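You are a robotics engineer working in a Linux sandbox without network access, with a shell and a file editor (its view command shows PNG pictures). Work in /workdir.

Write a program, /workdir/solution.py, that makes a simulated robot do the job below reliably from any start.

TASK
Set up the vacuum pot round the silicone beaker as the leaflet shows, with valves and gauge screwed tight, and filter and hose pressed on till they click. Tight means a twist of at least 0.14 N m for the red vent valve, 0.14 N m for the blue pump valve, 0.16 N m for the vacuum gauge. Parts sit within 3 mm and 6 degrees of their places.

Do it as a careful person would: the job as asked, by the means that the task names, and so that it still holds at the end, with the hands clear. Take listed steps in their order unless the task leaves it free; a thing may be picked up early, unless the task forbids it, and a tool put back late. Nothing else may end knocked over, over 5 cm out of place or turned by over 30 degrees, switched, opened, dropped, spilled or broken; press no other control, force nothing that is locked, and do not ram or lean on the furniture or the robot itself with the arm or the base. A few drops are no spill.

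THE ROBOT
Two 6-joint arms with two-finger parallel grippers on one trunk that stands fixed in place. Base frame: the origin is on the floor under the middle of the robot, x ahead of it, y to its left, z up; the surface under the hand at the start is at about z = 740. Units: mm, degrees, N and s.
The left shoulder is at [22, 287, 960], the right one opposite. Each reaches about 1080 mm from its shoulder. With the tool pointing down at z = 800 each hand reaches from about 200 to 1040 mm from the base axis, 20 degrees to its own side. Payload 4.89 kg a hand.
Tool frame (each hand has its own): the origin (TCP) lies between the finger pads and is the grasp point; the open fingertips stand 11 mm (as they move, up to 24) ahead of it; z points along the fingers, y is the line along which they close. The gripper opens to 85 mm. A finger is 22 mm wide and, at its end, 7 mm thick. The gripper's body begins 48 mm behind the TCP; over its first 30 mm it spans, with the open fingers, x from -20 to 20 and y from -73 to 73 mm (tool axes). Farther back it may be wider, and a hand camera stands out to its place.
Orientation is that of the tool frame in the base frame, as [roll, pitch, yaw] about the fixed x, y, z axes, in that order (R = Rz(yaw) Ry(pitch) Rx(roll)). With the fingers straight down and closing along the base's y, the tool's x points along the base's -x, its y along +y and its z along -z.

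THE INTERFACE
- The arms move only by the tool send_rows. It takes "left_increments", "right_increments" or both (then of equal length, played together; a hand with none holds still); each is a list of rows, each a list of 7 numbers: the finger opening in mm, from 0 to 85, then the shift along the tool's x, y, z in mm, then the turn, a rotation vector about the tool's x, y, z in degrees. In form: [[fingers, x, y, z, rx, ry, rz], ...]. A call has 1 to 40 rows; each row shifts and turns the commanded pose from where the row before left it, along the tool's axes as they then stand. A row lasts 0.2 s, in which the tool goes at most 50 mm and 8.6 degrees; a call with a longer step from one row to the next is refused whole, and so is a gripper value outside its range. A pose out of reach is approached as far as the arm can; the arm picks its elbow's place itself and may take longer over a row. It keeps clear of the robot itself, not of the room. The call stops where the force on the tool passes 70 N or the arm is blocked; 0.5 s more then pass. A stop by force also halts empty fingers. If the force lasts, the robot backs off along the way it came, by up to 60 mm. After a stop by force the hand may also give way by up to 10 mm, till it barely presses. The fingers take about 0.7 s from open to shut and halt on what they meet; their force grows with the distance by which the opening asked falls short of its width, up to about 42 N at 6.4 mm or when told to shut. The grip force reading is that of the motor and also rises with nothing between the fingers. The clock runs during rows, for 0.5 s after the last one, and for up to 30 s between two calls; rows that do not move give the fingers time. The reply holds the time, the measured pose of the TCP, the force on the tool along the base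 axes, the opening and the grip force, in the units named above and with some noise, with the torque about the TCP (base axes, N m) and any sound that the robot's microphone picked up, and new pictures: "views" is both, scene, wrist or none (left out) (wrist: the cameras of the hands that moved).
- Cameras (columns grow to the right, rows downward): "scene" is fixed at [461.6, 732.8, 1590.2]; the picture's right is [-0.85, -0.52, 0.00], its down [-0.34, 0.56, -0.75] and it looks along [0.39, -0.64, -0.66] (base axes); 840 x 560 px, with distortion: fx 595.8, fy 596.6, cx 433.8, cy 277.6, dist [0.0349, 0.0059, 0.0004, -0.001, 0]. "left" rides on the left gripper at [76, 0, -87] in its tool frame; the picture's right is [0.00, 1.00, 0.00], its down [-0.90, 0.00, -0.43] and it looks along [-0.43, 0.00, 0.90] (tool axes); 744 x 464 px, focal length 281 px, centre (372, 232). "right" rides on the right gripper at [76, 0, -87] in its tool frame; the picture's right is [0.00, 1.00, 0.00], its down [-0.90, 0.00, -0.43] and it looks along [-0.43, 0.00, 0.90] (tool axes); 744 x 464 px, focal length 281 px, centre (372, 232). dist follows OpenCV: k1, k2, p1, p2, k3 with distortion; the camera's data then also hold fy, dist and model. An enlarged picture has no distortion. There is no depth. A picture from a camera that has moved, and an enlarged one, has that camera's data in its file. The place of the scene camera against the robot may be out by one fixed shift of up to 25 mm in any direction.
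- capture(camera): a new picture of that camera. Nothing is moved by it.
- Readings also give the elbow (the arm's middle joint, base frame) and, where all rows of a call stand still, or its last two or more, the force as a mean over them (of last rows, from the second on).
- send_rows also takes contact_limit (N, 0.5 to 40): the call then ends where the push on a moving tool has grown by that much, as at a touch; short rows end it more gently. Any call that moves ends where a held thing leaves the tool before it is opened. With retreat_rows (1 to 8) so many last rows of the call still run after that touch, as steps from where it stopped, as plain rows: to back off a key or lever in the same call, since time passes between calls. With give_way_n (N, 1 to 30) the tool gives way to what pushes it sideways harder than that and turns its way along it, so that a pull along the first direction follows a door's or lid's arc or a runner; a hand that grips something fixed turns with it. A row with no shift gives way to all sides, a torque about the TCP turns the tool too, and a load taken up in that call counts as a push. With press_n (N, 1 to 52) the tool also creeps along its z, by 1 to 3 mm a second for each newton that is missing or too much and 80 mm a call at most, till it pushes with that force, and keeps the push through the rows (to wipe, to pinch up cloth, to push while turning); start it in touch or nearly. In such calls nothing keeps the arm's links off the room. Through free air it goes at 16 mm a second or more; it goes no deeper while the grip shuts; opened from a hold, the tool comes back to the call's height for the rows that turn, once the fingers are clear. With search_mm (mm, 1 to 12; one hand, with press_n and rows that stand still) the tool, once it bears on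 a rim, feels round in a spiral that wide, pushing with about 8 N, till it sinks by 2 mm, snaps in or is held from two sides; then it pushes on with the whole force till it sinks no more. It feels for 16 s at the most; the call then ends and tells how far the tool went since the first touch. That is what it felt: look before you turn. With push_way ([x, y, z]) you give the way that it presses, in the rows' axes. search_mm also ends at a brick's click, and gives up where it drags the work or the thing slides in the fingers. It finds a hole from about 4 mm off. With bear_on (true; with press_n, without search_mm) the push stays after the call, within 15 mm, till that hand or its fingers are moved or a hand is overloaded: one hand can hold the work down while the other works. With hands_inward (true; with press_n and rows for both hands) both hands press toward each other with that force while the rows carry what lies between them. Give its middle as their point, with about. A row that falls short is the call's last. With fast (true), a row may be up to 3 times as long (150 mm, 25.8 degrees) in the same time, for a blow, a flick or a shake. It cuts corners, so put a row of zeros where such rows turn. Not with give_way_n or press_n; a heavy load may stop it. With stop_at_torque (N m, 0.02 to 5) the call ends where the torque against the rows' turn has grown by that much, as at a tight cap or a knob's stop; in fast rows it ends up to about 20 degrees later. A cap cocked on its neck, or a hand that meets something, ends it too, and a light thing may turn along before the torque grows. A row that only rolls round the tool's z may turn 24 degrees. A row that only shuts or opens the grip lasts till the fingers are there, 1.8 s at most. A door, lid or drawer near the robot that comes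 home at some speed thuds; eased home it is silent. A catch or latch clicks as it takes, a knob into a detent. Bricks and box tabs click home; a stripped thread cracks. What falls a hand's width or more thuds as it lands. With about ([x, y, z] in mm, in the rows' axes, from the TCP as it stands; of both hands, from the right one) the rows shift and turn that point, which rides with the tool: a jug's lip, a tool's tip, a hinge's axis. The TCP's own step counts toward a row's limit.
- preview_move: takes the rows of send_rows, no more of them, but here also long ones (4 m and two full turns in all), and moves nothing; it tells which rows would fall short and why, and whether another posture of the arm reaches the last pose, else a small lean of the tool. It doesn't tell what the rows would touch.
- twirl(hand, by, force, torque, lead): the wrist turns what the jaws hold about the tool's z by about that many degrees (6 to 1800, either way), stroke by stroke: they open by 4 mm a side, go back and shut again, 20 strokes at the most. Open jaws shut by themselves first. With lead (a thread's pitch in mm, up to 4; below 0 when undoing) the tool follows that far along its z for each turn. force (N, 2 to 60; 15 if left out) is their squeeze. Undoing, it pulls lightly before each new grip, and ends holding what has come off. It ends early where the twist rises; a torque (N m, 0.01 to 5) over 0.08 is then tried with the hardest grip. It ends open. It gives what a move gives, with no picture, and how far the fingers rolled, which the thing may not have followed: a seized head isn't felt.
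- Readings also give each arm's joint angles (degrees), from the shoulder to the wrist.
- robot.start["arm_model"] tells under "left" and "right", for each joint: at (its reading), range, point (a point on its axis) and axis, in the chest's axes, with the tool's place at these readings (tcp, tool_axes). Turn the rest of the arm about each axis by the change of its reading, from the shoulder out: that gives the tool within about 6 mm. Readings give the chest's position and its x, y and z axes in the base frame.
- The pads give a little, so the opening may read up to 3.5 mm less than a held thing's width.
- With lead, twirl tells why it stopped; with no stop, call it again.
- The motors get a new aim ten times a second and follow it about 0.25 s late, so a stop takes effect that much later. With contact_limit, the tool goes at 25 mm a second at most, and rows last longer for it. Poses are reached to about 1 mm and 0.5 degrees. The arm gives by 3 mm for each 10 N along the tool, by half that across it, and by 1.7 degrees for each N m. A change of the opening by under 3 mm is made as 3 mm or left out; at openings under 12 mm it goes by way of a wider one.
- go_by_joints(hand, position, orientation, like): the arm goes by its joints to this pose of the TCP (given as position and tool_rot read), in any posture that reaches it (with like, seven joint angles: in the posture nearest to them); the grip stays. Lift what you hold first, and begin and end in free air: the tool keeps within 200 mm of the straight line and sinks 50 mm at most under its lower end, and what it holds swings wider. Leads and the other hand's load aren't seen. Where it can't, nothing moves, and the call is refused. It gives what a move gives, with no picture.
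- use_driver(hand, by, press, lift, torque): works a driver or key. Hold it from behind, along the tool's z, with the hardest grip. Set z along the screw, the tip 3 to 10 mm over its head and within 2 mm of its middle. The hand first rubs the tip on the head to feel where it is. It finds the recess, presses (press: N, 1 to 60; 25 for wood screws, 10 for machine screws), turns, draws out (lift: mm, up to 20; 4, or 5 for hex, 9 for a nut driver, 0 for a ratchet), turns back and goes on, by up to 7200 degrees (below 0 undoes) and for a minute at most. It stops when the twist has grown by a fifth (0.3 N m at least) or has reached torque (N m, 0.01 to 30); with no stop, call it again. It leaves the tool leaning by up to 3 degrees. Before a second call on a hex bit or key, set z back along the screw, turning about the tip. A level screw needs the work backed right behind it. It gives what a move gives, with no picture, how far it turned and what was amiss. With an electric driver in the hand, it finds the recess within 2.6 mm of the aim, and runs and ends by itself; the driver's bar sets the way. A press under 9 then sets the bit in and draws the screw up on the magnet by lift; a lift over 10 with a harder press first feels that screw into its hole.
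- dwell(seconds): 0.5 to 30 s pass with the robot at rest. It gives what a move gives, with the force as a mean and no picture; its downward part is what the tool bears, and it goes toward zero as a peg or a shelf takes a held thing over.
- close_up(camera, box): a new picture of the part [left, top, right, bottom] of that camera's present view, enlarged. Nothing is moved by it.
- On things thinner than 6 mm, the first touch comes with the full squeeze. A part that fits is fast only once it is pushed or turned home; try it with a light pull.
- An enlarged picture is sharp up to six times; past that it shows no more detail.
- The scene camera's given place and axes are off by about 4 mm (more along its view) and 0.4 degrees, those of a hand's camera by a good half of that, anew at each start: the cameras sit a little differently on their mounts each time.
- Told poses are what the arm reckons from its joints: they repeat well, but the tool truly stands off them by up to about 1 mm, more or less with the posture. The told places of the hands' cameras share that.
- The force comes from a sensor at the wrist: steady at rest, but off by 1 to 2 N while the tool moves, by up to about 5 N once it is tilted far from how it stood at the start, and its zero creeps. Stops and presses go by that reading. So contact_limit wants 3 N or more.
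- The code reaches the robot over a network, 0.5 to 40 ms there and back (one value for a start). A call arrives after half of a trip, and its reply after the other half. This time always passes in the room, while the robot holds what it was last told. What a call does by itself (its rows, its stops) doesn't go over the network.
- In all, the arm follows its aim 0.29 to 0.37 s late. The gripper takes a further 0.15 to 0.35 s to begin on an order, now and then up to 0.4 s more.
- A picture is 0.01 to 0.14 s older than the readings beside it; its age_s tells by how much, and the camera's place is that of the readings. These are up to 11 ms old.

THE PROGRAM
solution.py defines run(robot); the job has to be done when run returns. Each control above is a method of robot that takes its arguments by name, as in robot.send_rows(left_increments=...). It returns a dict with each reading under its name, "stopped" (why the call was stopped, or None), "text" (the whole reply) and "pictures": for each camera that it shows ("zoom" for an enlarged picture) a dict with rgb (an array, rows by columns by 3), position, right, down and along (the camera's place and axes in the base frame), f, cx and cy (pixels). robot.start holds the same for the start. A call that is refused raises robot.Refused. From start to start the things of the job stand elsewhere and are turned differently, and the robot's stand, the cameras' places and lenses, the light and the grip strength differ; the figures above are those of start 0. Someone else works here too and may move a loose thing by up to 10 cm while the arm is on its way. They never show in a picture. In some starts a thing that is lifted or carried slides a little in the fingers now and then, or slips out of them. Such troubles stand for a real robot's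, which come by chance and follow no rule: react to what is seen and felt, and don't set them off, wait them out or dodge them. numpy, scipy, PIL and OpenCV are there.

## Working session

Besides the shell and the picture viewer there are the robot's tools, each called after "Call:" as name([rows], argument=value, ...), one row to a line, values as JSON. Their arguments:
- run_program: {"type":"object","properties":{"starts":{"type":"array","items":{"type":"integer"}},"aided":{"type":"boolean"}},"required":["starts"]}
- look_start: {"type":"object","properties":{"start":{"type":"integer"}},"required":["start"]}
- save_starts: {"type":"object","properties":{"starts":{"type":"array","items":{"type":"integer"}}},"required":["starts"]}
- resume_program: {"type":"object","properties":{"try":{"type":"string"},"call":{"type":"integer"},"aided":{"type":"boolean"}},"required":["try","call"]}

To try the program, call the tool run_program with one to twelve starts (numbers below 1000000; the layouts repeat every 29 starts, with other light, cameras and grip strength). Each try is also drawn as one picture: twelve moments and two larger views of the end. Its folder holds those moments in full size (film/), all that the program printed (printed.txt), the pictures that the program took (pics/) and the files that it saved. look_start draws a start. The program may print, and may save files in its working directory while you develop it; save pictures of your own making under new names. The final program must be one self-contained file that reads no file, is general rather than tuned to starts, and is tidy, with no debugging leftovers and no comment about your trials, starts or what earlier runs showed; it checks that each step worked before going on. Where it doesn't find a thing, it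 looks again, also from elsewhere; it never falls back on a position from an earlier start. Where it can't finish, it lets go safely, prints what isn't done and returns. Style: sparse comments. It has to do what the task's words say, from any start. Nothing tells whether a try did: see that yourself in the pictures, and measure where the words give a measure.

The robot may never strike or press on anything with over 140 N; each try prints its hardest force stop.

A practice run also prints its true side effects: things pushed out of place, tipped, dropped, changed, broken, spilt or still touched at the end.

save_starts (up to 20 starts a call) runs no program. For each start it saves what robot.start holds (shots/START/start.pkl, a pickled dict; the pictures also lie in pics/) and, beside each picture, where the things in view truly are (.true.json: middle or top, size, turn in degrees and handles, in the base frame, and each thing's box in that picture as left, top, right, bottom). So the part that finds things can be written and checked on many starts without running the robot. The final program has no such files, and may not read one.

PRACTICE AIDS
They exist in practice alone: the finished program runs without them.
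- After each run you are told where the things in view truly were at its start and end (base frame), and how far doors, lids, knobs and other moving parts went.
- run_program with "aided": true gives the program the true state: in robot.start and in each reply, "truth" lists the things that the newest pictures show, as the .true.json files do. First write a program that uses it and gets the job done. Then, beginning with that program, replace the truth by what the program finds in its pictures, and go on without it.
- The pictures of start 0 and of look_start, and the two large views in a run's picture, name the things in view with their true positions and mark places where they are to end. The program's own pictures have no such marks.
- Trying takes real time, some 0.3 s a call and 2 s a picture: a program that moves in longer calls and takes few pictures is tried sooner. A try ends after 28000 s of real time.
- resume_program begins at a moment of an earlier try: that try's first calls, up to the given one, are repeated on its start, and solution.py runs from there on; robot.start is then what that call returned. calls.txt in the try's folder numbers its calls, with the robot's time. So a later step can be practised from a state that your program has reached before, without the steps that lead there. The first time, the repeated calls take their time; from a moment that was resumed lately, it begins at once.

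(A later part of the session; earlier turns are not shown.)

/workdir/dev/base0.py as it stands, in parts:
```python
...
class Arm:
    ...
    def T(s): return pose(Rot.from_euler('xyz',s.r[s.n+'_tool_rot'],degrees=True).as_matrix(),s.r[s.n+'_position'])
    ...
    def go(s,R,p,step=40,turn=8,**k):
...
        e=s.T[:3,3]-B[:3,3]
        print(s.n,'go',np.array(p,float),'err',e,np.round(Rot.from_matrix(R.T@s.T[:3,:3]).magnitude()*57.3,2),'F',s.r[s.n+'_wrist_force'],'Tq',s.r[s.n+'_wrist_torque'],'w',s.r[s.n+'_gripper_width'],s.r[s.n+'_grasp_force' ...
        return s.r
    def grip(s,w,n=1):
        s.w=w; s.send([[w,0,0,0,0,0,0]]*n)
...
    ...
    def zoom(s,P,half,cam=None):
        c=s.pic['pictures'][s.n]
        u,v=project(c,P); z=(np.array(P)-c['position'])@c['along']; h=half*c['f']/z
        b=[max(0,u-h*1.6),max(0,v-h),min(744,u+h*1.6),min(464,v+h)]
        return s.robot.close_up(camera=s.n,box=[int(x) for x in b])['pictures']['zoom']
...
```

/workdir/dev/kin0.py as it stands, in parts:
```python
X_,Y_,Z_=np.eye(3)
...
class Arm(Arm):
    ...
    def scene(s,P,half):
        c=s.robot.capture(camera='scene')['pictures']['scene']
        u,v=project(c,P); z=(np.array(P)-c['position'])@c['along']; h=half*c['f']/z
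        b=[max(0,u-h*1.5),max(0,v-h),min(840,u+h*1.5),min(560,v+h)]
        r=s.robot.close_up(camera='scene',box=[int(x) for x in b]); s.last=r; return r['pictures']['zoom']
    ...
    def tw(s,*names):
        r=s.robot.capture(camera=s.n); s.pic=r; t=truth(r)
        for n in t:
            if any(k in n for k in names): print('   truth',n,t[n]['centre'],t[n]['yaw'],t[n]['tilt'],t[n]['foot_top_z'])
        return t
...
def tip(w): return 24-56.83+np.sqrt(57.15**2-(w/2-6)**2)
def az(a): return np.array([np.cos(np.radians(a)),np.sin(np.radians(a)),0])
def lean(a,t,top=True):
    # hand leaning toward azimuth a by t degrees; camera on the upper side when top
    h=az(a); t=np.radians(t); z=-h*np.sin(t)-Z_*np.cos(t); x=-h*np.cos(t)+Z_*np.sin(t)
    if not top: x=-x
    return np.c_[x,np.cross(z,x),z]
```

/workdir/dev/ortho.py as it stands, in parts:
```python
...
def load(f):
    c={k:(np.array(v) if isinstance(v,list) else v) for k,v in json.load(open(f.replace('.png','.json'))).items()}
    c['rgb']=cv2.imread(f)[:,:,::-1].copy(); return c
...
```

View /workdir/v/a.png

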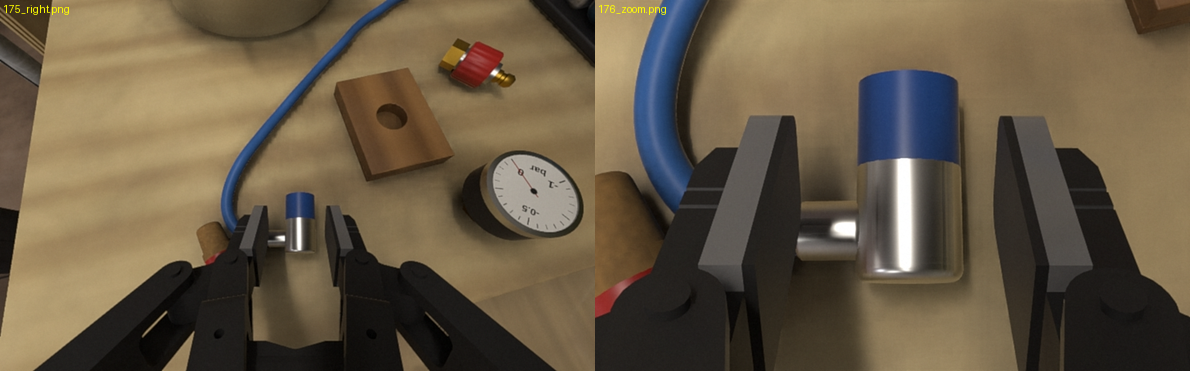

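```bash
cd /workdir; ls; ls dev runs v | head -120; cat dev/base0.py dev/kin0.py
```

```text
dev
pics
runs
shots
solution.py
start0
v
dev:
base0.py
e1.py
e2.py
e3.py
e4.py
e5.py
e6.py
e7.py
e8.py
e9.py
kin0.py
mont.py
ortho.py

runs:
001_start0
004_start0
005_start0
006_start0
007_start0
008_start0
009_start0
010_start0
011_start0
012_start0
013_start0

v:
a.png
b.png
m0.png
m1.png
m2.png
m3.png
import numpy as np, pickle, time
from scipy.spatial.transform import Rotation as Rot
np.set_printoptions(precision=2, suppress=True, linewidth=160)
def rv(v): return Rot.from_rotvec(np.radians(np.asarray(v,float))).as_matrix()
def pose(R,p):
    T=np.eye(4); T[:3,:3]=R; T[:3,3]=p; return T
DOWN=np.diag([-1.,1,-1])
def down(yaw=0,tilt=0): return rv([0,0,yaw])@DOWN@rv([0,tilt,0])
class Arm:
    def __init__(s,robot,name):
        s.robot=robot; s.n=name; s.r=robot.start; s.w=85.
        s.w=min(85.,s.r[name+'_gripper_width']); s.C=s.T
        if s.r[name+'_grasp_force']>10: s.w=0.
    @property
    def T(s): return pose(Rot.from_euler('xyz',s.r[s.n+'_tool_rot'],degrees=True).as_matrix(),s.r[s.n+'_position'])
    def rows(s,A,B,step=40,turn=8):
        d=np.linalg.norm(B[:3,3]-A[:3,3]); v=Rot.from_matrix(A[:3,:3].T@B[:3,:3]).as_rotvec(degrees=True)
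        n=int(max(1,np.ceil(d/step),np.ceil(np.linalg.norm(v)/turn)))
        out=[]
        for i in range(n):
            R=A[:3,:3]@rv(v*i/n)
            out.append([s.w,*(R.T@(B[:3,3]-A[:3,3])/n),*(v/n)])
        return [[float(x) for x in r] for r in out]
    def send(s,rows,**k):
        for i in range(0,len(rows),40):
            s.r=s.robot.send_rows(**{s.n+'_increments':rows[i:i+40]},**k)
            for r in rows[i:i+40]: s.C=s.C@pose(rv(r[4:]),r[1:4])
            if s.r['stopped'] or 'press_n' in k or 'out of reach' in s.r['text']: s.C=s.T
            if s.r['stopped']: break
        return s.r
    def go(s,R,p,step=40,turn=8,**k):
        B=pose(R,p); s.send(s.rows(s.C,B,step,turn),**k)
        e=s.T[:3,3]-B[:3,3]
        print(s.n,'go',np.array(p,float),'err',e,np.round(Rot.from_matrix(R.T@s.T[:3,:3]).magnitude()*57.3,2),'F',s.r[s.n+'_wrist_force'],'Tq',s.r[s.n+'_wrist_torque'],'w',s.r[s.n+'_gripper_width'],s.r[s.n+'_grasp_force'],bool(s.r['stopped']),'t',s.r['clock'],extra(s.r))
        return s.r
    def grip(s,w,n=1):
        s.w=w; s.send([[w,0,0,0,0,0,0]]*n)
        print(s.n,'grip',w,'->',s.r[s.n+'_gripper_width'],s.r[s.n+'_grasp_force'],'p',s.T[:3,3],'F',s.r[s.n+'_wrist_force'],bool(s.r['stopped']),'t',s.r['clock'],extra(s.r))
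    def shot(s): 
        s.pic=s.robot.capture(camera=s.n); return s.pic['pictures'][s.n]
    def zoom(s,P,half,cam=None):
        c=s.pic['pictures'][s.n]
        u,v=project(c,P); z=(np.array(P)-c['position'])@c['along']; h=half*c['f']/z
        b=[max(0,u-h*1.6),max(0,v-h),min(744,u+h*1.6),min(464,v+h)]
        return s.robot.close_up(camera=s.n,box=[int(x) for x in b])['pictures']['zoom']
def extra(r):
    return [l.replace('the commanded pose now lies on the row\'s line, as far along as the tool got','') for l in r['text'].split('\n') if not l.startswith(('left_','right_','clock','chest')) and 'joints allow' not in l]
def project(c,P):
    d=np.asarray(P,float)-c['position']; z=d@c['along']
    return c['cx']+c['f']*(d@c['right'])/z, c['cy']+c['f']*(d@c['down'])/z
def truth(r): return {t['name']:t for t in r.get('truth',[])}
X_,Y_,Z_=np.eye(3)
class Kin:
    UP,FORE,SIDE,LINK,HAND=425.,392.,134.,100.,242.1
    def __init__(s,robot,name):
        s.s=1. if name=='left' else -1.
        s.base=np.array([60,420*s.s,960.])
    def ik(s,T):
        z=T[:3,2]; w=T[:3,3]-s.HAND*z-s.base; r=np.hypot(*w[:2])
        if r<s.SIDE+50: return None
        psi=np.arctan2(w[1],w[0])+s.s*np.arcsin(s.SIDE/r)
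        e=np.array([np.cos(psi),np.sin(psi),0]); n=np.array([-e[1],e[0],0])
        u=np.cross(z,n); k=np.linalg.norm(u)
        if k<1e-3: return None
        u/=k; w1=w-s.LINK*u; a,b=w1@e,w1[2]
        c=(a*a+b*b-s.UP**2-s.FORE**2)/(2*s.UP*s.FORE)
        if abs(c)>1: return None
        q3=np.arccos(c); q2=np.arctan2(a,b)-np.arctan2(s.FORE*np.sin(q3),s.UP+s.FORE*c)
        lean=(np.arctan2(u@e,u[2])+np.pi/2)%(2*np.pi)-np.pi/2
        q4=q2+q3+np.pi/2-lean; q5=np.arccos(-s.s*(z@n))
        q6=-s.s*np.arctan2(np.cross(-u,T[:3,0])@z,-u@T[:3,0])
        return np.degrees([-s.s*psi,q2,q3,q4,q5,q6])
    def fk(s,q):
        q1,q2,q3,q4,q5,q6=np.radians(q); psi=-s.s*q1
        e=np.array([np.cos(psi),np.sin(psi),0]); n=np.array([-e[1],e[0],0])
        d=lambda a: np.sin(a)*e+np.cos(a)*Z_
        el=s.base+s.UP*d(q2); w1=el+s.FORE*d(q2+q3); u=d(q2+q3-q4+np.pi/2)
        z=-s.s*n*np.cos(q5)+np.cross(n,u)*np.sin(q5)
        w2=w1-s.s*s.SIDE*n+s.LINK*u
        x=-u*np.cos(q6)-s.s*np.sin(q6)*np.cross(z,-u)
        return pose(np.c_[x,np.cross(z,x),z],w2+s.HAND*z)
class Arm(Arm):
    def __init__(s,robot,name):
        super().__init__(robot,name); s.K=Kin(robot,name)
    def jgo(s,R,p,step=40,turn=8,**k):
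        B=pose(R,p); q1=s.K.ik(B); A=s.C; q0=s.K.ik(A)
        if q1 is None: raise RuntimeError(f'unreachable {p}')
        n=1
        while True:
            Ts=[A]+[s.K.fk(q0+(q1-q0)*i/n) for i in range(1,n+1)]
            rows=sum((s.rows(a,b,step,turn) for a,b in zip(Ts,Ts[1:])),[])
            if len(rows)==n: break
            n+=1
        s.send(rows); s.show('jgo',B); return s.r
    def scene(s,P,half):
        c=s.robot.capture(camera='scene')['pictures']['scene']
        u,v=project(c,P); z=(np.array(P)-c['position'])@c['along']; h=half*c['f']/z
        b=[max(0,u-h*1.5),max(0,v-h),min(840,u+h*1.5),min(560,v+h)]
        r=s.robot.close_up(camera='scene',box=[int(x) for x in b]); s.last=r; return r['pictures']['zoom']
    def tr(s,*names):
        t=truth(s.robot.capture(camera='scene'))
        for n in t:
            if any(k in n for k in names): print('   truth',n,t[n]['centre'],t[n]['yaw'],t[n]['tilt'],t[n]['foot_top_z'])
        return t
    def show(s,what,B=None):
        B=s.C if B is None else B
        print(s.n,what,'at',s.T[:3,3],'err',s.T[:3,3]-B[:3,3],np.round(Rot.from_matrix(B[:3,:3].T@s.T[:3,:3]).magnitude()*57.3,2),'F',s.r[s.n+'_wrist_force'],'Tq',s.r[s.n+'_wrist_torque'],'w',s.r[s.n+'_gripper_width'],s.r[s.n+'_grasp_force'],'t',s.r['clock'],extra(s.r))
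    def still(s,n=3,**k):
        s.send([[s.w,0,0,0,0,0,0]]*n,**k); s.show('still'); s.C=s.T
    def tw(s,*names):
        r=s.robot.capture(camera=s.n); s.pic=r; t=truth(r)
        for n in t:
            if any(k in n for k in names): print('   truth',n,t[n]['centre'],t[n]['yaw'],t[n]['tilt'],t[n]['foot_top_z'])
        return t
    def twirl(s,**k):
        s.r=s.robot.twirl(hand=s.n,**k); s.C=s.T; s.w=s.r[s.n+'_gripper_width']; s.show('twirl '+str(k))
def tip(w): return 24-56.83+np.sqrt(57.15**2-(w/2-6)**2)
def az(a): return np.array([np.cos(np.radians(a)),np.sin(np.radians(a)),0])
def lean(a,t,top=True):
    # hand leaning toward azimuth a by t degrees; camera on the upper side when top
    h=az(a); t=np.radians(t); z=-h*np.sin(t)-Z_*np.cos(t); x=-h*np.cos(t)+Z_*np.sin(t)
    if not top: x=-x
    return np.c_[x,np.cross(z,x),z]
```

```bash
cd /workdir; cat dev/e9.py; cat dev/ortho.py; cat dev/mont.py; cat runs/013_start0/printed.txt | tail -40
```

```text
def run(robot):
    L=Arm(robot,'left'); R=Arm(robot,'right')
    P=np.array([787,30.,0]); port=P+60*az(-92)
    R.w=36
    R.send([[36,0,0,0,0,0,-23.75]]*8); R.show('back'); R.grip(0)
    R.send([[0,0,0,1.4/360*20,0,0,20]]*14); R.show('turn'); R.tw('blue pump','lid','gasket')
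    for i in range(16):
        R.send([[0,0,0,1.4/360*4,0,0,4]]); R.show(f'turn {280+4*i+4}')
        if abs(R.r['right_wrist_torque'][2])>0.1: R.tw('blue pump','lid','gasket')
        if abs(R.r['right_wrist_torque'][2])>0.3: break
    R.grip(42); R.tw('blue pump','lid','gasket')
    R.go(R.C[:3,:3],R.T[:3,3]+[0,0,50]); R.send([[42,0,0,0,0,0,-20]]*8)
    # coupler
    n=az(-104); base=np.array([770,-227,887.5])-n*(-0)-n*16.3+az(166)*1.2
    G=lean(-104,45); z=G[:,2]; s0=3; d=0.3
    p=base+s0*n-(tip(19)-d)*z
    R.go(down(),[760,-260,1080]); R.grip(32); R.go(G,p-80*z+[0,0,30]); R.go(G,p-20*z,step=20); R.tw('coupler'); R.zoom(base+18*n,35)
import json,numpy as np,cv2
def load(f):
    c={k:(np.array(v) if isinstance(v,list) else v) for k,v in json.load(open(f.replace('.png','.json'))).items()}
    c['rgb']=cv2.imread(f)[:,:,::-1].copy(); return c
def proj(c,P):
    d=np.asarray(P,float)-c['position']; z=d@c['along']
    return np.stack([c['cx']+c['f']*(d@c['right'])/z, c['cy']+c['f']*(d@c['down'])/z],-1)
def plane(c,o,a,b,wa,wb,s,grid=5,gain=1.0):
    U,V=np.meshgrid(np.arange(-wa,wa,1/s),np.arange(-wb,wb,1/s))
    uv=proj(c,np.array(o)+U[...,None]*np.array(a)+V[...,None]*np.array(b)).astype('f4')-0.5
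    im=cv2.remap(c['rgb'],uv[...,0],uv[...,1],cv2.INTER_CUBIC); im=np.clip(im*gain,0,255).astype('u1')
    if grid:
        ov=im.copy()
        for x in range(-(wa//grid)*grid,wa+1,grid):
            cv2.line(ov,(int((x+wa)*s),0),(int((x+wa)*s),9999),(0,255,0),1); cv2.putText(im,str(x),(int((x+wa)*s)+2,12),0,.4,(255,255,255),1)
        for y in range(-(wb//grid)*grid,wb+1,grid):
            cv2.line(ov,(0,int((y+wb)*s)),(9999,int((y+wb)*s)),(0,255,0),1); cv2.putText(im,str(y),(2,int((y+wb)*s)-2),0,.4,(255,255,255),1)
        im=cv2.addWeighted(im,.75,ov,.25,0)
    return im
def save(f,im): cv2.imwrite(f,im[:,:,::-1])
import sys
from PIL import Image, ImageDraw
# usage: mont.py out cols scale files...
out,cols,sc=sys.argv[1],int(sys.argv[2]),float(sys.argv[3]); fs=sys.argv[4:]
ims=[Image.open(f).convert('RGB') for f in fs]
w=int(max(i.width for i in ims)*sc); h=int(max(i.height for i in ims)*sc)
M=Image.new('RGB',(w*cols,h*((len(ims)+cols-1)//cols)))
for k,(i,f) in enumerate(zip(ims,fs)):
    i=i.resize((int(i.width*sc),int(i.height*sc)),Image.LANCZOS); ImageDraw.Draw(i).text((3,3),f.split('/')[-1],fill='yellow')
    M.paste(i,((k%cols)*w,(k//cols)*h))
M.save(out)
right back at [ 785.1  -30.5 1043.7] err [-0.2 -0.2 -0.6] 0.24 F [0.3, 0.1, -0.4] Tq [0.0, 0.03, 0.0] w 36.3 0.0 t 201.0 []
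right grip 0 -> 26.6 41.6 p [ 785.   -30.4 1043.8] F [0.0, 1.2, 0.4] False t 202.4 []
right turn at [ 785.4  -30.  1042.5] err [ 0.1   0.3  -0.71] 0.14 F [1.6, 1.4, -0.3] Tq [-0.03, 0.01, 0.03] w 26.6 41.9 t 205.9 []
   truth rubber gasket [787.0, 28.0, 982.0] -91.0 0 [973.0, 991.0]
   truth acrylic lid [788.0, 30.0, 1005.0] -92.0 0 [984.0, 1027.0]
   truth blue pump valve [785.0, -30.0, 1029.0] -69.0 0 [1002.0, 1056.0]
right turn 284 at [ 785.5  -30.  1042.4] err [ 0.2  0.3 -0.8] 0.09 F [0.4, 0.9, 0.4] Tq [-0.1, 0.02, 0.02] w 26.6 41.7 t 206.8 []
right turn 288 at [ 785.5  -30.  1042.4] err [ 0.2   0.3  -0.78] 0.21 F [0.5, 0.9, 0.3] Tq [-0.13, 0.04, 0.02] w 26.6 41.7 t 207.7 []
right turn 292 at [ 785.6  -30.  1042.4] err [ 0.3   0.3  -0.76] 0.06 F [0.4, 0.1, 0.5] Tq [-0.02, 0.04, 0.01] w 26.6 42.0 t 208.6 []
right turn 296 at [ 785.6  -30.1 1042.4] err [ 0.3   0.2  -0.75] 0.11 F [-0.4, -0.1, -0.1] Tq [0.04, -0.08, 0.03] w 26.6 42.2 t 209.4 []
right turn 300 at [ 785.6  -30.1 1042.4] err [ 0.3   0.2  -0.73] 0.03 F [0.1, 0.4, -0.2] Tq [-0.04, 0.02, 0.04] w 26.6 41.5 t 210.3 []
right turn 304 at [ 785.7  -30.1 1042.4] err [ 0.4   0.2  -0.72] 0.1 F [0.8, 0.1, -0.2] Tq [-0.01, 0.12, 0.03] w 26.6 41.9 t 211.2 []
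right turn 308 at [ 785.7  -30.1 1042.3] err [ 0.4  0.2 -0.8] 0.1 F [-0.1, 0.5, -0.3] Tq [-0.08, -0.03, 0.05] w 26.6 41.5 t 212.1 []
right turn 312 at [ 785.7  -30.1 1042.3] err [ 0.4   0.2  -0.79] 0.11 F [-0.4, 0.4, -0.5] Tq [-0.05, -0.09, 0.03] w 26.6 41.9 t 212.9 []
right turn 316 at [ 785.8  -30.1 1042.3] err [ 0.5   0.2  -0.77] 0.12 F [-0.5, 0.2, -0.2] Tq [-0.05, -0.1, 0.02] w 26.6 41.8 t 213.8 []
right turn 320 at [ 785.8  -30.2 1042.3] err [ 0.5   0.1  -0.76] 0.33 F [0.2, 0.2, 0.0] Tq [-0.04, 0.01, 0.03] w 26.6 42.2 t 214.7 []
right turn 324 at [ 785.8  -30.2 1042.3] err [ 0.5   0.1  -0.74] 0.25 F [0.9, 0.2, 0.2] Tq [-0.06, 0.12, 0.04] w 26.6 42.6 t 215.5 []
right turn 328 at [ 785.8  -30.2 1042.3] err [ 0.5   0.1  -0.72] 0.13 F [0.0, -0.1, 0.3] Tq [-0.01, 0.02, 0.04] w 26.6 42.2 t 216.4 []
right turn 332 at [ 785.8  -30.2 1042.2] err [ 0.5   0.1  -0.81] 0.14 F [0.2, 0.6, 0.1] Tq [0.07, 0.17, 0.03] w 26.6 41.8 t 217.3 []
right turn 336 at [ 785.8  -30.2 1042.2] err [ 0.5   0.1  -0.79] 0.11 F [0.2, -0.6, 0.0] Tq [0.3, 0.16, 0.05] w 26.6 41.9 t 218.2 []
right turn 340 at [ 785.8  -30.3 1042.2] err [ 0.5   0.   -0.78] 0.24 F [-0.1, -0.1, -0.5] Tq [0.0, -0.04, 0.1] w 26.6 41.7 t 219.0 []
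right turn 344 at [ 785.8  -30.3 1042.2] err [ 0.5   0.   -0.76] 0.33 F [0.5, 0.1, -0.6] Tq [-0.03, 0.07, 0.15] w 26.6 42.0 t 219.9 []
   truth rubber gasket [787.0, 28.0, 982.0] -91.0 0 [973.0, 991.0]
   truth acrylic lid [788.0, 30.0, 1005.0] -92.0 0 [984.0, 1027.0]
   truth blue pump valve [785.0, -30.0, 1029.0] -133.0 0 [1002.0, 1055.0]
right grip 42 -> 42.5 0.0 p [ 785.9  -30.5 1042.2] F [-0.5, 0.2, -0.9] False t 221.2 []
   truth rubber gasket [787.0, 28.0, 982.0] -91.0 0 [973.0, 991.0]
   truth acrylic lid [788.0, 30.0, 1005.0] -92.0 0 [984.0, 1027.0]
   truth blue pump valve [785.0, -30.0, 1029.0] -133.0 0 [1002.0, 1055.0]
right go [ 785.9  -30.5 1092.2] err [ 0.2 -0.1 -0.2] 0.1 F [0.3, 0.7, -0.3] Tq [-0.1, 0.04, 0.01] w 42.5 0.0 False t 222.3 []
right go [ 760. -260. 1080.] err [ 0.  -0.6  0.1] 0.42 F [0.8, 0.6, 0.0] Tq [-0.08, 0.1, 0.0] w 42.5 0.0 False t 226.5 []
right grip 32 -> 32.6 0.0 p [ 760.  -260.1 1080.3] F [0.2, 1.1, -0.5] False t 227.8 []
right go [ 754.28 -285.1   990.98] err [ 0.42 -0.1   0.82] 0.38 F [0.5, 0.1, -0.3] Tq [-0.06, 0.15, 0.06] w 32.6 0.1 False t 231.2 []
right go [ 764.54 -243.93  918.55] err [ 1.06 -0.37  0.15] 0.41 F [1.6, 0.1, -1.0] Tq [0.01, 0.24, 0.15] w 32.6 0.0 False t 232.9 []
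   truth blue hose coupler [766.0, -227.0, 887.0] 166.0 90 [876.0, 898.0]
```

View /workdir/start0/pics/000_scene.png

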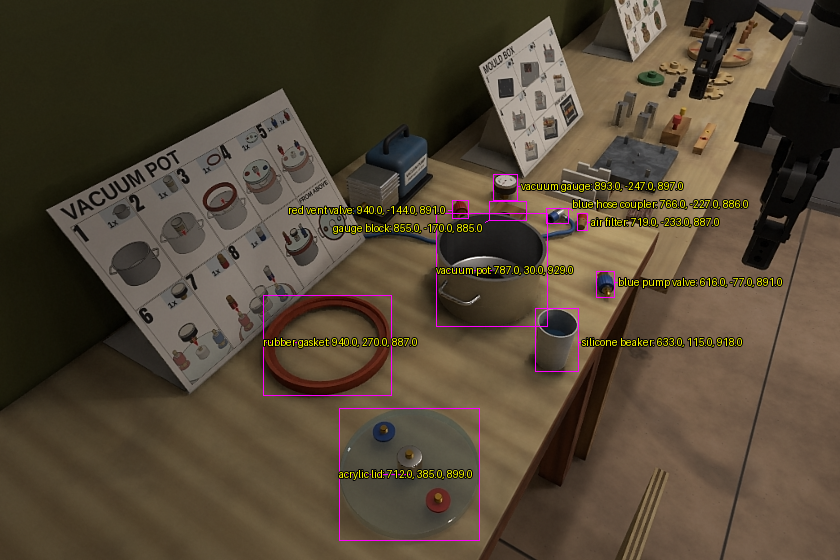

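```bash
cd /workdir; ls runs/013_start0 runs/013_start0/pics runs/001_start0/pics; ls shots/3 shots/3/pics; cat shots/0/pics/000_scene.true.json | head -60; cat dev/e4.py dev/e6.py dev/e7.py dev/e8.py
```

```text
runs/001_start0/pics:
000_left.json
000_left.png
000_right.json
000_right.png
000_scene.json
000_scene.png
001_zoom.json
001_zoom.png
002_zoom.json
002_zoom.png
003_zoom.json
003_zoom.png
004_zoom.json
004_zoom.png
005_zoom.json
005_zoom.png
006_zoom.json
006_zoom.png
007_zoom.json
007_zoom.png
008_zoom.json
008_zoom.png
009_zoom.json
009_zoom.png
010_zoom.json
010_zoom.png

runs/013_start0:
calls.txt
film
film.png
pics
printed.txt
solution.py

runs/013_start0/pics:
142_zoom.json
142_zoom.png
146_right.json
146_right.png
164_right.json
164_right.png
167_right.json
167_right.png
175_right.json
175_right.png
176_zoom.json
176_zoom.png
shots/3:
pics
start.pkl

shots/3/pics:
000_left.json
000_left.png
000_left.true.json
000_right.json
000_right.png
000_right.true.json
000_scene.json
000_scene.png
000_scene.true.json
{"time_s": 0.0, "things": [{"name": "vacuum pot", "centre": [787.0, 30.0, 929.0], "size": [236.0, 177.0, 102.0], "yaw": -92.0, "tilt": 0, "foot_top_z": [878.0, 980.0], "box": [436, 213, 547, 326]}, {"name": "silicone beaker", "centre": [633.0, 115.0, 918.0], "size": [57.0, 57.0, 80.0], "yaw": 71.0, "tilt": 0, "foot_top_z": [878.0, 958.0], "box": [535, 308, 578, 371]}, {"name": "rubber gasket", "centre": [940.0, 270.0, 887.0], "size": [195.0, 195.0, 18.0], "yaw": -90.0, "tilt": 0, "foot_top_z": [878.0, 896.0], "box": [263, 295, 391, 395]}, {"name": "acrylic lid", "centre": [712.0, 385.0, 899.0], "size": [177.0, 177.0, 43.0], "yaw": -22.0, "tilt": 0, "foot_top_z": [878.0, 921.0], "box": [339, 408, 479, 540]}, {"name": "red vent valve", "centre": [940.0, -144.0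, 891.0], "size": [27.0, 27.0, 54.0], "yaw": 129.0, "tilt": 90, "foot_top_z": [878.0, 905.0], "box": [452, 200, 468, 218]}, {"name": "blue pump valve", "centre": [616.0, -77.0, 891.0], "size": [27.0, 27.0, 54.0], "yaw": -62.0, "tilt": 90, "foot_top_z": [878.0, 905.0], "box": [596, 271, 614, 297]}, {"name": "vacuum gauge", "centre": [893.0, -247.0, 897.0], "size": [47.0, 47.0, 39.0], "yaw": 138.0, "tilt": 0, "foot_top_z": [878.0, 917.0], "box": [493, 174, 517, 200]}, {"name": "air filter", "centre": [719.0, -233.0, 887.0], "size": [19.0, 19.0, 36.0], "yaw": 106.0, "tilt": 90, "foot_top_z": [878.0, 897.0], "box": [577, 213, 587, 230]}, {"name": "blue hose coupler", "centre": [766.0, -227.0, 886.0], "size": [19.0, 30.0, 36.0], "yaw": 166.0, "tilt": 90, "foot_top_z": [875.0, 898.0], "box": [546, 208, 568, 223]}, {"name": "gauge block", "centre": [855.0, -170.0, 885.0], "size": [80.0, 60.0, 14.0], "yaw": -90.0, "tilt": 0, "foot_top_z": [878.0, 892.0], "box": [489, 201, 526, 220]}]}def run(robot):
    L=Arm(robot,'left'); R=Arm(robot,'right')
    L.jgo(down(),[520,420,1150])
    P=np.array([787,30.,0]); port=P+60*az(-92)
    n=az(118); c=np.array([616,-77,891.5])-3*n
    G=lean(118,45); z=G[:,2]; p=c-(tip(27)-6)*z
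    R.grip(42)
    R.jgo(G,p-80*z+[0,0,40]); R.still(); R.go(G,p-15*z,step=20); R.still(); R.go(G,p); R.still(); R.tw('valve'); R.grip(0); R.tw('valve'); R.zoom(c,35)
    R.go(G,p+[0,0,170],step=20); R.still(); R.tw('valve')
    H=lean(-150,45,False); z=H[:,2]; off=-(tip(27)-6)*z
    R.jgo(H,port+[0,0,1008+24+30]+off); R.still(); R.go(H,port+[0,0,1008+24+4]+off,step=10); R.still(); R.tw('valve'); R.zoom(port+[0,0,1025],35)
    R.go(H,port+[0,0,998+24]+off,step=1,contact_limit=4); R.still(); R.tw('valve'); R.zoom(port+[0,0,1025],35)
    print('base z',R.T[2,3]-off[2]-24)
    R.still(press_n=10,push_way=list(H.T@-Z_)); R.tw('valve'); R.zoom(port+[0,0,1025],35)
    print('base z',R.T[2,3]-off[2]-24)
    R.grip(42); R.tw('valve'); R.zoom(port+[0,0,1025],35)
    R.go(H,R.T[:3,3]-50*z+[0,0,20],step=10); R.still(); R.tw('valve'); R.zoom(port+[0,0,1025],35)
def run(robot):
    L=Arm(robot,'left'); R=Arm(robot,'right')
    n=az(118); c0=np.array([616,-77,891.5])
    def mv(Rm,p,**k):
        R.send(R.rows(R.C,pose(Rm,p),**k))
    def tell(tag):
        t=truth(robot.capture(camera='right'))['blue pump valve']; print(tag,t['centre'],t['yaw'],t['tilt'],'w',R.r['right_gripper_width'],'t',R.r['clock'])
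    first=True
    for t,s,d,turn in ((45,24,6,3),(45,20,6,8),(30,22,8,8),(45,24,6,8)):
        print('== tilt',t,'s',s,'d',d,'turn',turn)
        c=c0+(s-27)*n
        G=lean(118,t); z=G[:,2]; p=c-(tip(27)-d)*z
        R.grip(42)
        if first: R.jgo(G,p-80*z+[0,0,40]); first=False
        mv(G,p-15*z,step=20); mv(G,p); R.grip(0)
        up=np.array([0,0,80.]); mv(G,p+up,step=20); tell('lifted')
        for a in (45,90,0):
            Rm=G@rv([0,-a,0]) if (G@rv([0,-10,0])@G.T@n)[2]>0 else G@rv([0,a,0])
            mv(Rm,c+up-(tip(27)-d)*Rm[:,2],turn=turn); tell(f'turned {a}')
        mv(G,p+[0,0,1],step=20); R.grip(42); mv(G,p-15*z); tell('down')
        c0=np.array(truth(robot.capture(camera='right'))['blue pump valve']['centre']); c0[2]=891.5
def run(robot):
    L=Arm(robot,'left'); R=Arm(robot,'right')
    L.jgo(down(),[520,420,1150])
    P=np.array([787,30.,0]); port=P+60*az(-92)
    n=az(118); c=np.array([616,-77,891.5])-3*n
    G=lean(118,45); z=G[:,2]; p=c-(tip(27)-6)*z
    R.grip(42)
    R.jgo(G,p-80*z+[0,0,40]); R.go(G,p-15*z,step=20); R.go(G,p); R.grip(0)
    R.go(G,p+[0,0,190],step=20)
    H=lean(-150,45,False); z=H[:,2]; off=-(tip(27)-6)*z
    R.go(H,port+[0,0,1008+24+40]+off); R.go(H,port+[0,0,1008+24+7]+off,step=10); R.tw('blue pump','lid'); R.zoom(port+[0,0,1015],25)
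    R.go(H,port+[0,0,998+24]+off,step=1,contact_limit=4); R.tw('blue pump','lid'); R.zoom(port+[0,0,1015],25)
    print('base z',R.T[2,3]-off[2]-24)
    R.still(press_n=8,push_way=list(H.T@-Z_)); R.tw('blue pump','lid')
    print('base z',R.T[2,3]-off[2]-24)
    R.still(press_n=8,push_way=list(H.T@-Z_),search_mm=4); R.tw('blue pump','lid'); R.zoom(port+[0,0,1015],25)
    print('base z',R.T[2,3]-off[2]-24)
    R.grip(42); R.tw('blue pump','lid'); R.zoom(port+[0,0,1015],25)
    R.go(H,R.T[:3,3]-50*z+[0,0,30],step=10); R.tw('blue pump','lid'); R.zoom(port+[0,0,1025],35)
def run(robot):
    L=Arm(robot,'left'); R=Arm(robot,'right')
    P=np.array([787,30.,0]); port=P+60*az(-92)
    R.w=42; D=down(0)
    R.go(D,port+[-30,-20,1100]); R.go(D,port+[0,0,1085]); R.go(D,port+[0,0,1046],step=15); R.tw('blue pump','lid','gasket')
    R.twirl(by=360,force=15,lead=2); R.tw('blue pump','lid','gasket'); R.zoom(port+[0,0,1015],30)
    R.twirl(by=360,force=15,lead=2); R.tw('blue pump','lid','gasket'); R.zoom(port+[0,0,1015],30)
    R.twirl(by=900,force=15,lead=2,torque=0.18); R.tw('blue pump','lid','gasket','pot'); R.zoom(port+[0,0,1015],30)
    print(R.r['text'])
```

```bash
cd /workdir; python3 dev/mont.py v/a.png 2 1 shots/2/pics/000_left.png shots/2/pics/000_right.png shots/10/pics/000_left.png shots/10/pics/000_right.png
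```

```text
(no output)
```

View /workdir/v/a.png

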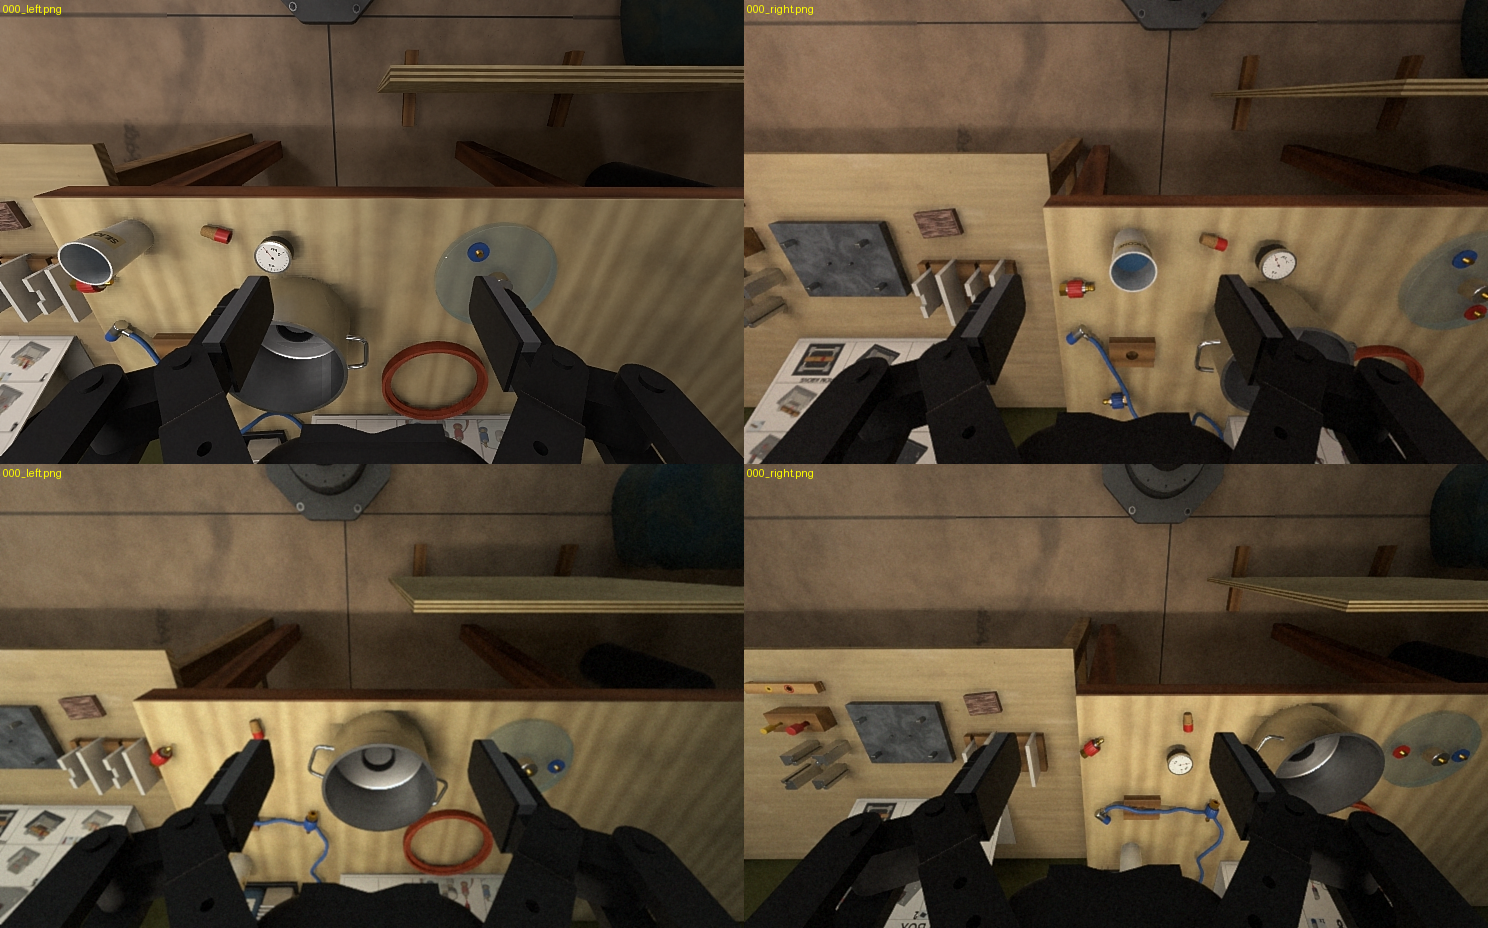

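```bash
cd /workdir; python3 dev/mont.py v/a.png 2 1 runs/013_start0/pics/175_right.png runs/013_start0/pics/176_zoom.png; tail -5 runs/013_start0/calls.txt; cat runs/013_start0/pics/175_right.json
```

```text
142 227.8 s send_rows
143 231.2 s send_rows
144 232.9 s send_rows
145 232.9 s capture
146 233.0 s close_up
{"position": [763.7, -251.4, 1034.4], "right": [0.9693, -0.2459, 0.0011], "down": [-0.2318, -0.9153, -0.3296], "along": [0.0821, 0.3193, -0.9441], "f": 280.9, "cx": 372.0, "cy": 232.0, "age_s": 0.02}
```

View /workdir/v/a.png

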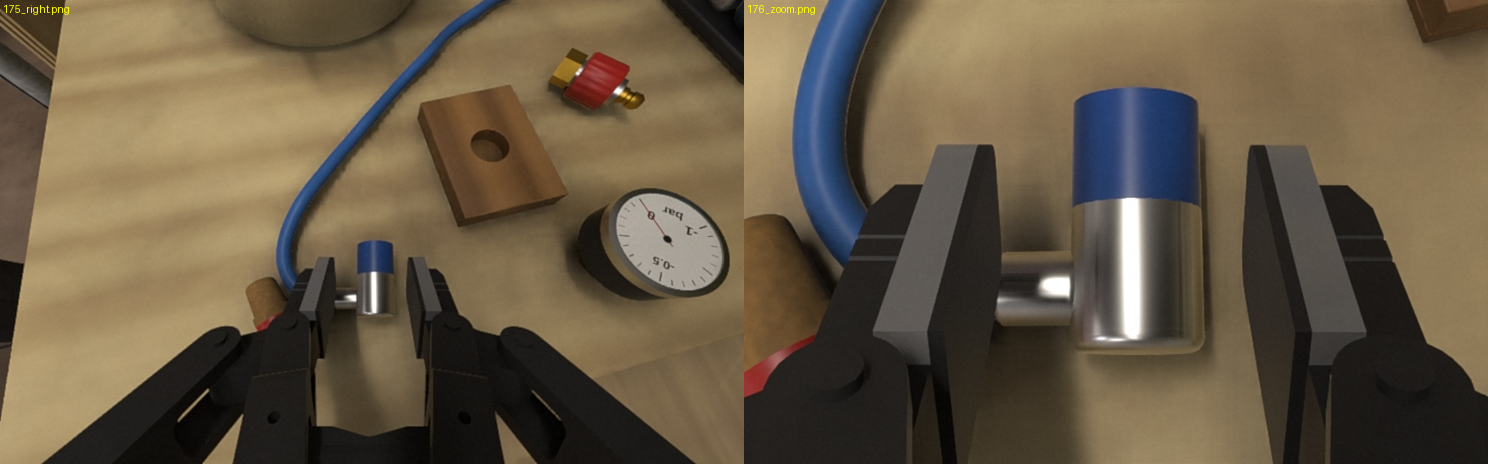

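```bash
cd /workdir; python3 - <<'E'
import json,glob
for s in range(29):
    d={}
    for f in glob.glob(f'shots/{s}/pics/*.true.json'):
        for t in json.load(open(f))['things']: d[t['name']]=t
    t=d.get('blue hose coupler'); print(s, t and (t['centre'],t['yaw'],t['tilt'],t['foot_top_z']))
E
cat > dev/e10.py <<'E'
def run(robot):
    L=Arm(robot,'left'); R=Arm(robot,'right')
    port=np.array([785.6,-30.2,0])
    n=az(-104); base=np.array([775.6,-210.8,887.5])
    G=lean(-104,45); z=G[:,2]; R.w=32
    p=base+4.7*n+2.3*Z_-tip(19)*z
    R.go(G,p-15*z); R.go(G,p,step=5,contact_limit=5); R.tw('coupler'); R.zoom(base+18*n,30)
    R.grip(0); R.tw('coupler'); R.zoom(base+18*n,30)
    off=G.T@(base-p)
    R.go(G,p+[0,0,60],step=20); R.tw('coupler'); R.go(G,p+[0,0,200],step=30); R.tw('coupler')
    H=lean(-90,45,False); o=H@off
    R.go(H,port+[0,0,1075]-o); R.tw('coupler','block','gauge','filter'); R.zoom(port+[0,0,1070],35); R.scene(port+[0,0,1000],200)
    R.go(H,port+[0,0,1058]-o,step=8); R.tw('coupler'); R.zoom(port+[0,0,1058],30)
    for zz in np.arange(1057,1036,-1.):
        R.go(H,port+[0,0,zz]-o)
        print('   base z',(R.T[:3,3]+R.T[:3,:3]@off))
        if R.r['right_wrist_force'][2]>40: break
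    R.tw('coupler','lid','gasket','blue pump'); R.zoom(port+[0,0,1050],30)
E
cat dev/base0.py dev/kin0.py dev/e10.py > solution.py
```

```text
0 ([766.0, -227.0, 886.0], 166.0, 90, [875.0, 898.0])
1 ([858.0, -42.0, 896.0], -10.0, 0, [878.0, 914.0])
2 ([814.0, -261.0, 887.0], -135.0, 90, [877.0, 897.0])
3 ([921.0, -196.0, 887.0], 114.0, 90, [878.0, 897.0])
4 ([672.0, -125.0, 887.0], 166.0, 90, [876.0, 897.0])
5 ([827.0, 46.0, 887.0], 8.0, 90, [878.0, 897.0])
6 ([922.0, -41.0, 887.0], -12.0, 90, [878.0, 897.0])
7 ([842.0, -254.0, 887.0], -145.0, 90, [878.0, 897.0])
8 ([780.0, -148.0, 887.0], -152.0, 90, [878.0, 897.0])
9 ([753.0, -252.0, 887.0], 61.0, 90, [878.0, 897.0])
10 ([876.0, -204.0, 887.0], -46.0, 90, [877.0, 898.0])
11 ([890.0, -243.0, 887.0], 130.0, 90, [878.0, 897.0])
12 ([962.0, -83.0, 888.0], 97.0, 90, [876.0, 900.0])
13 ([618.0, -199.0, 888.0], -21.0, 90, [876.0, 901.0])
14 ([597.0, 4.0, 887.0], -41.0, 90, [878.0, 897.0])
15 ([959.0, -44.0, 887.0], -40.0, 90, [878.0, 897.0])
16 ([690.0, -137.0, 887.0], 102.0, 90, [875.0, 898.0])
17 ([873.0, -79.0, 888.0], 9.0, 90, [877.0, 898.0])
18 ([582.0, -85.0, 888.0], -20.0, 90, [877.0, 898.0])
19 ([909.0, -174.0, 886.0], -61.0, 90, [875.0, 898.0])
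20 ([714.0, -143.0, 887.0], 135.0, 90, [878.0, 897.0])
21 ([935.0, -69.0, 887.0], -102.0, 90, [878.0, 897.0])
22 ([598.0, -186.0, 887.0], 19.0, 90, [878.0, 897.0])
23 ([674.0, -186.0, 889.0], 137.0, 85, [877.0, 901.0])
24 ([762.0, -201.0, 887.0], -53.0, 90, [878.0, 897.0])
25 ([642.0, -246.0, 887.0], 165.0, 90, [878.0, 897.0])
26 ([961.0, -48.0, 887.0], -46.0, 90, [878.0, 897.0])
27 ([736.0, -102.0, 887.0], 70.0, 90, [878.0, 897.0])
28 ([858.0, -259.0, 887.0], -164.0, 90, [878.0, 897.0])
```

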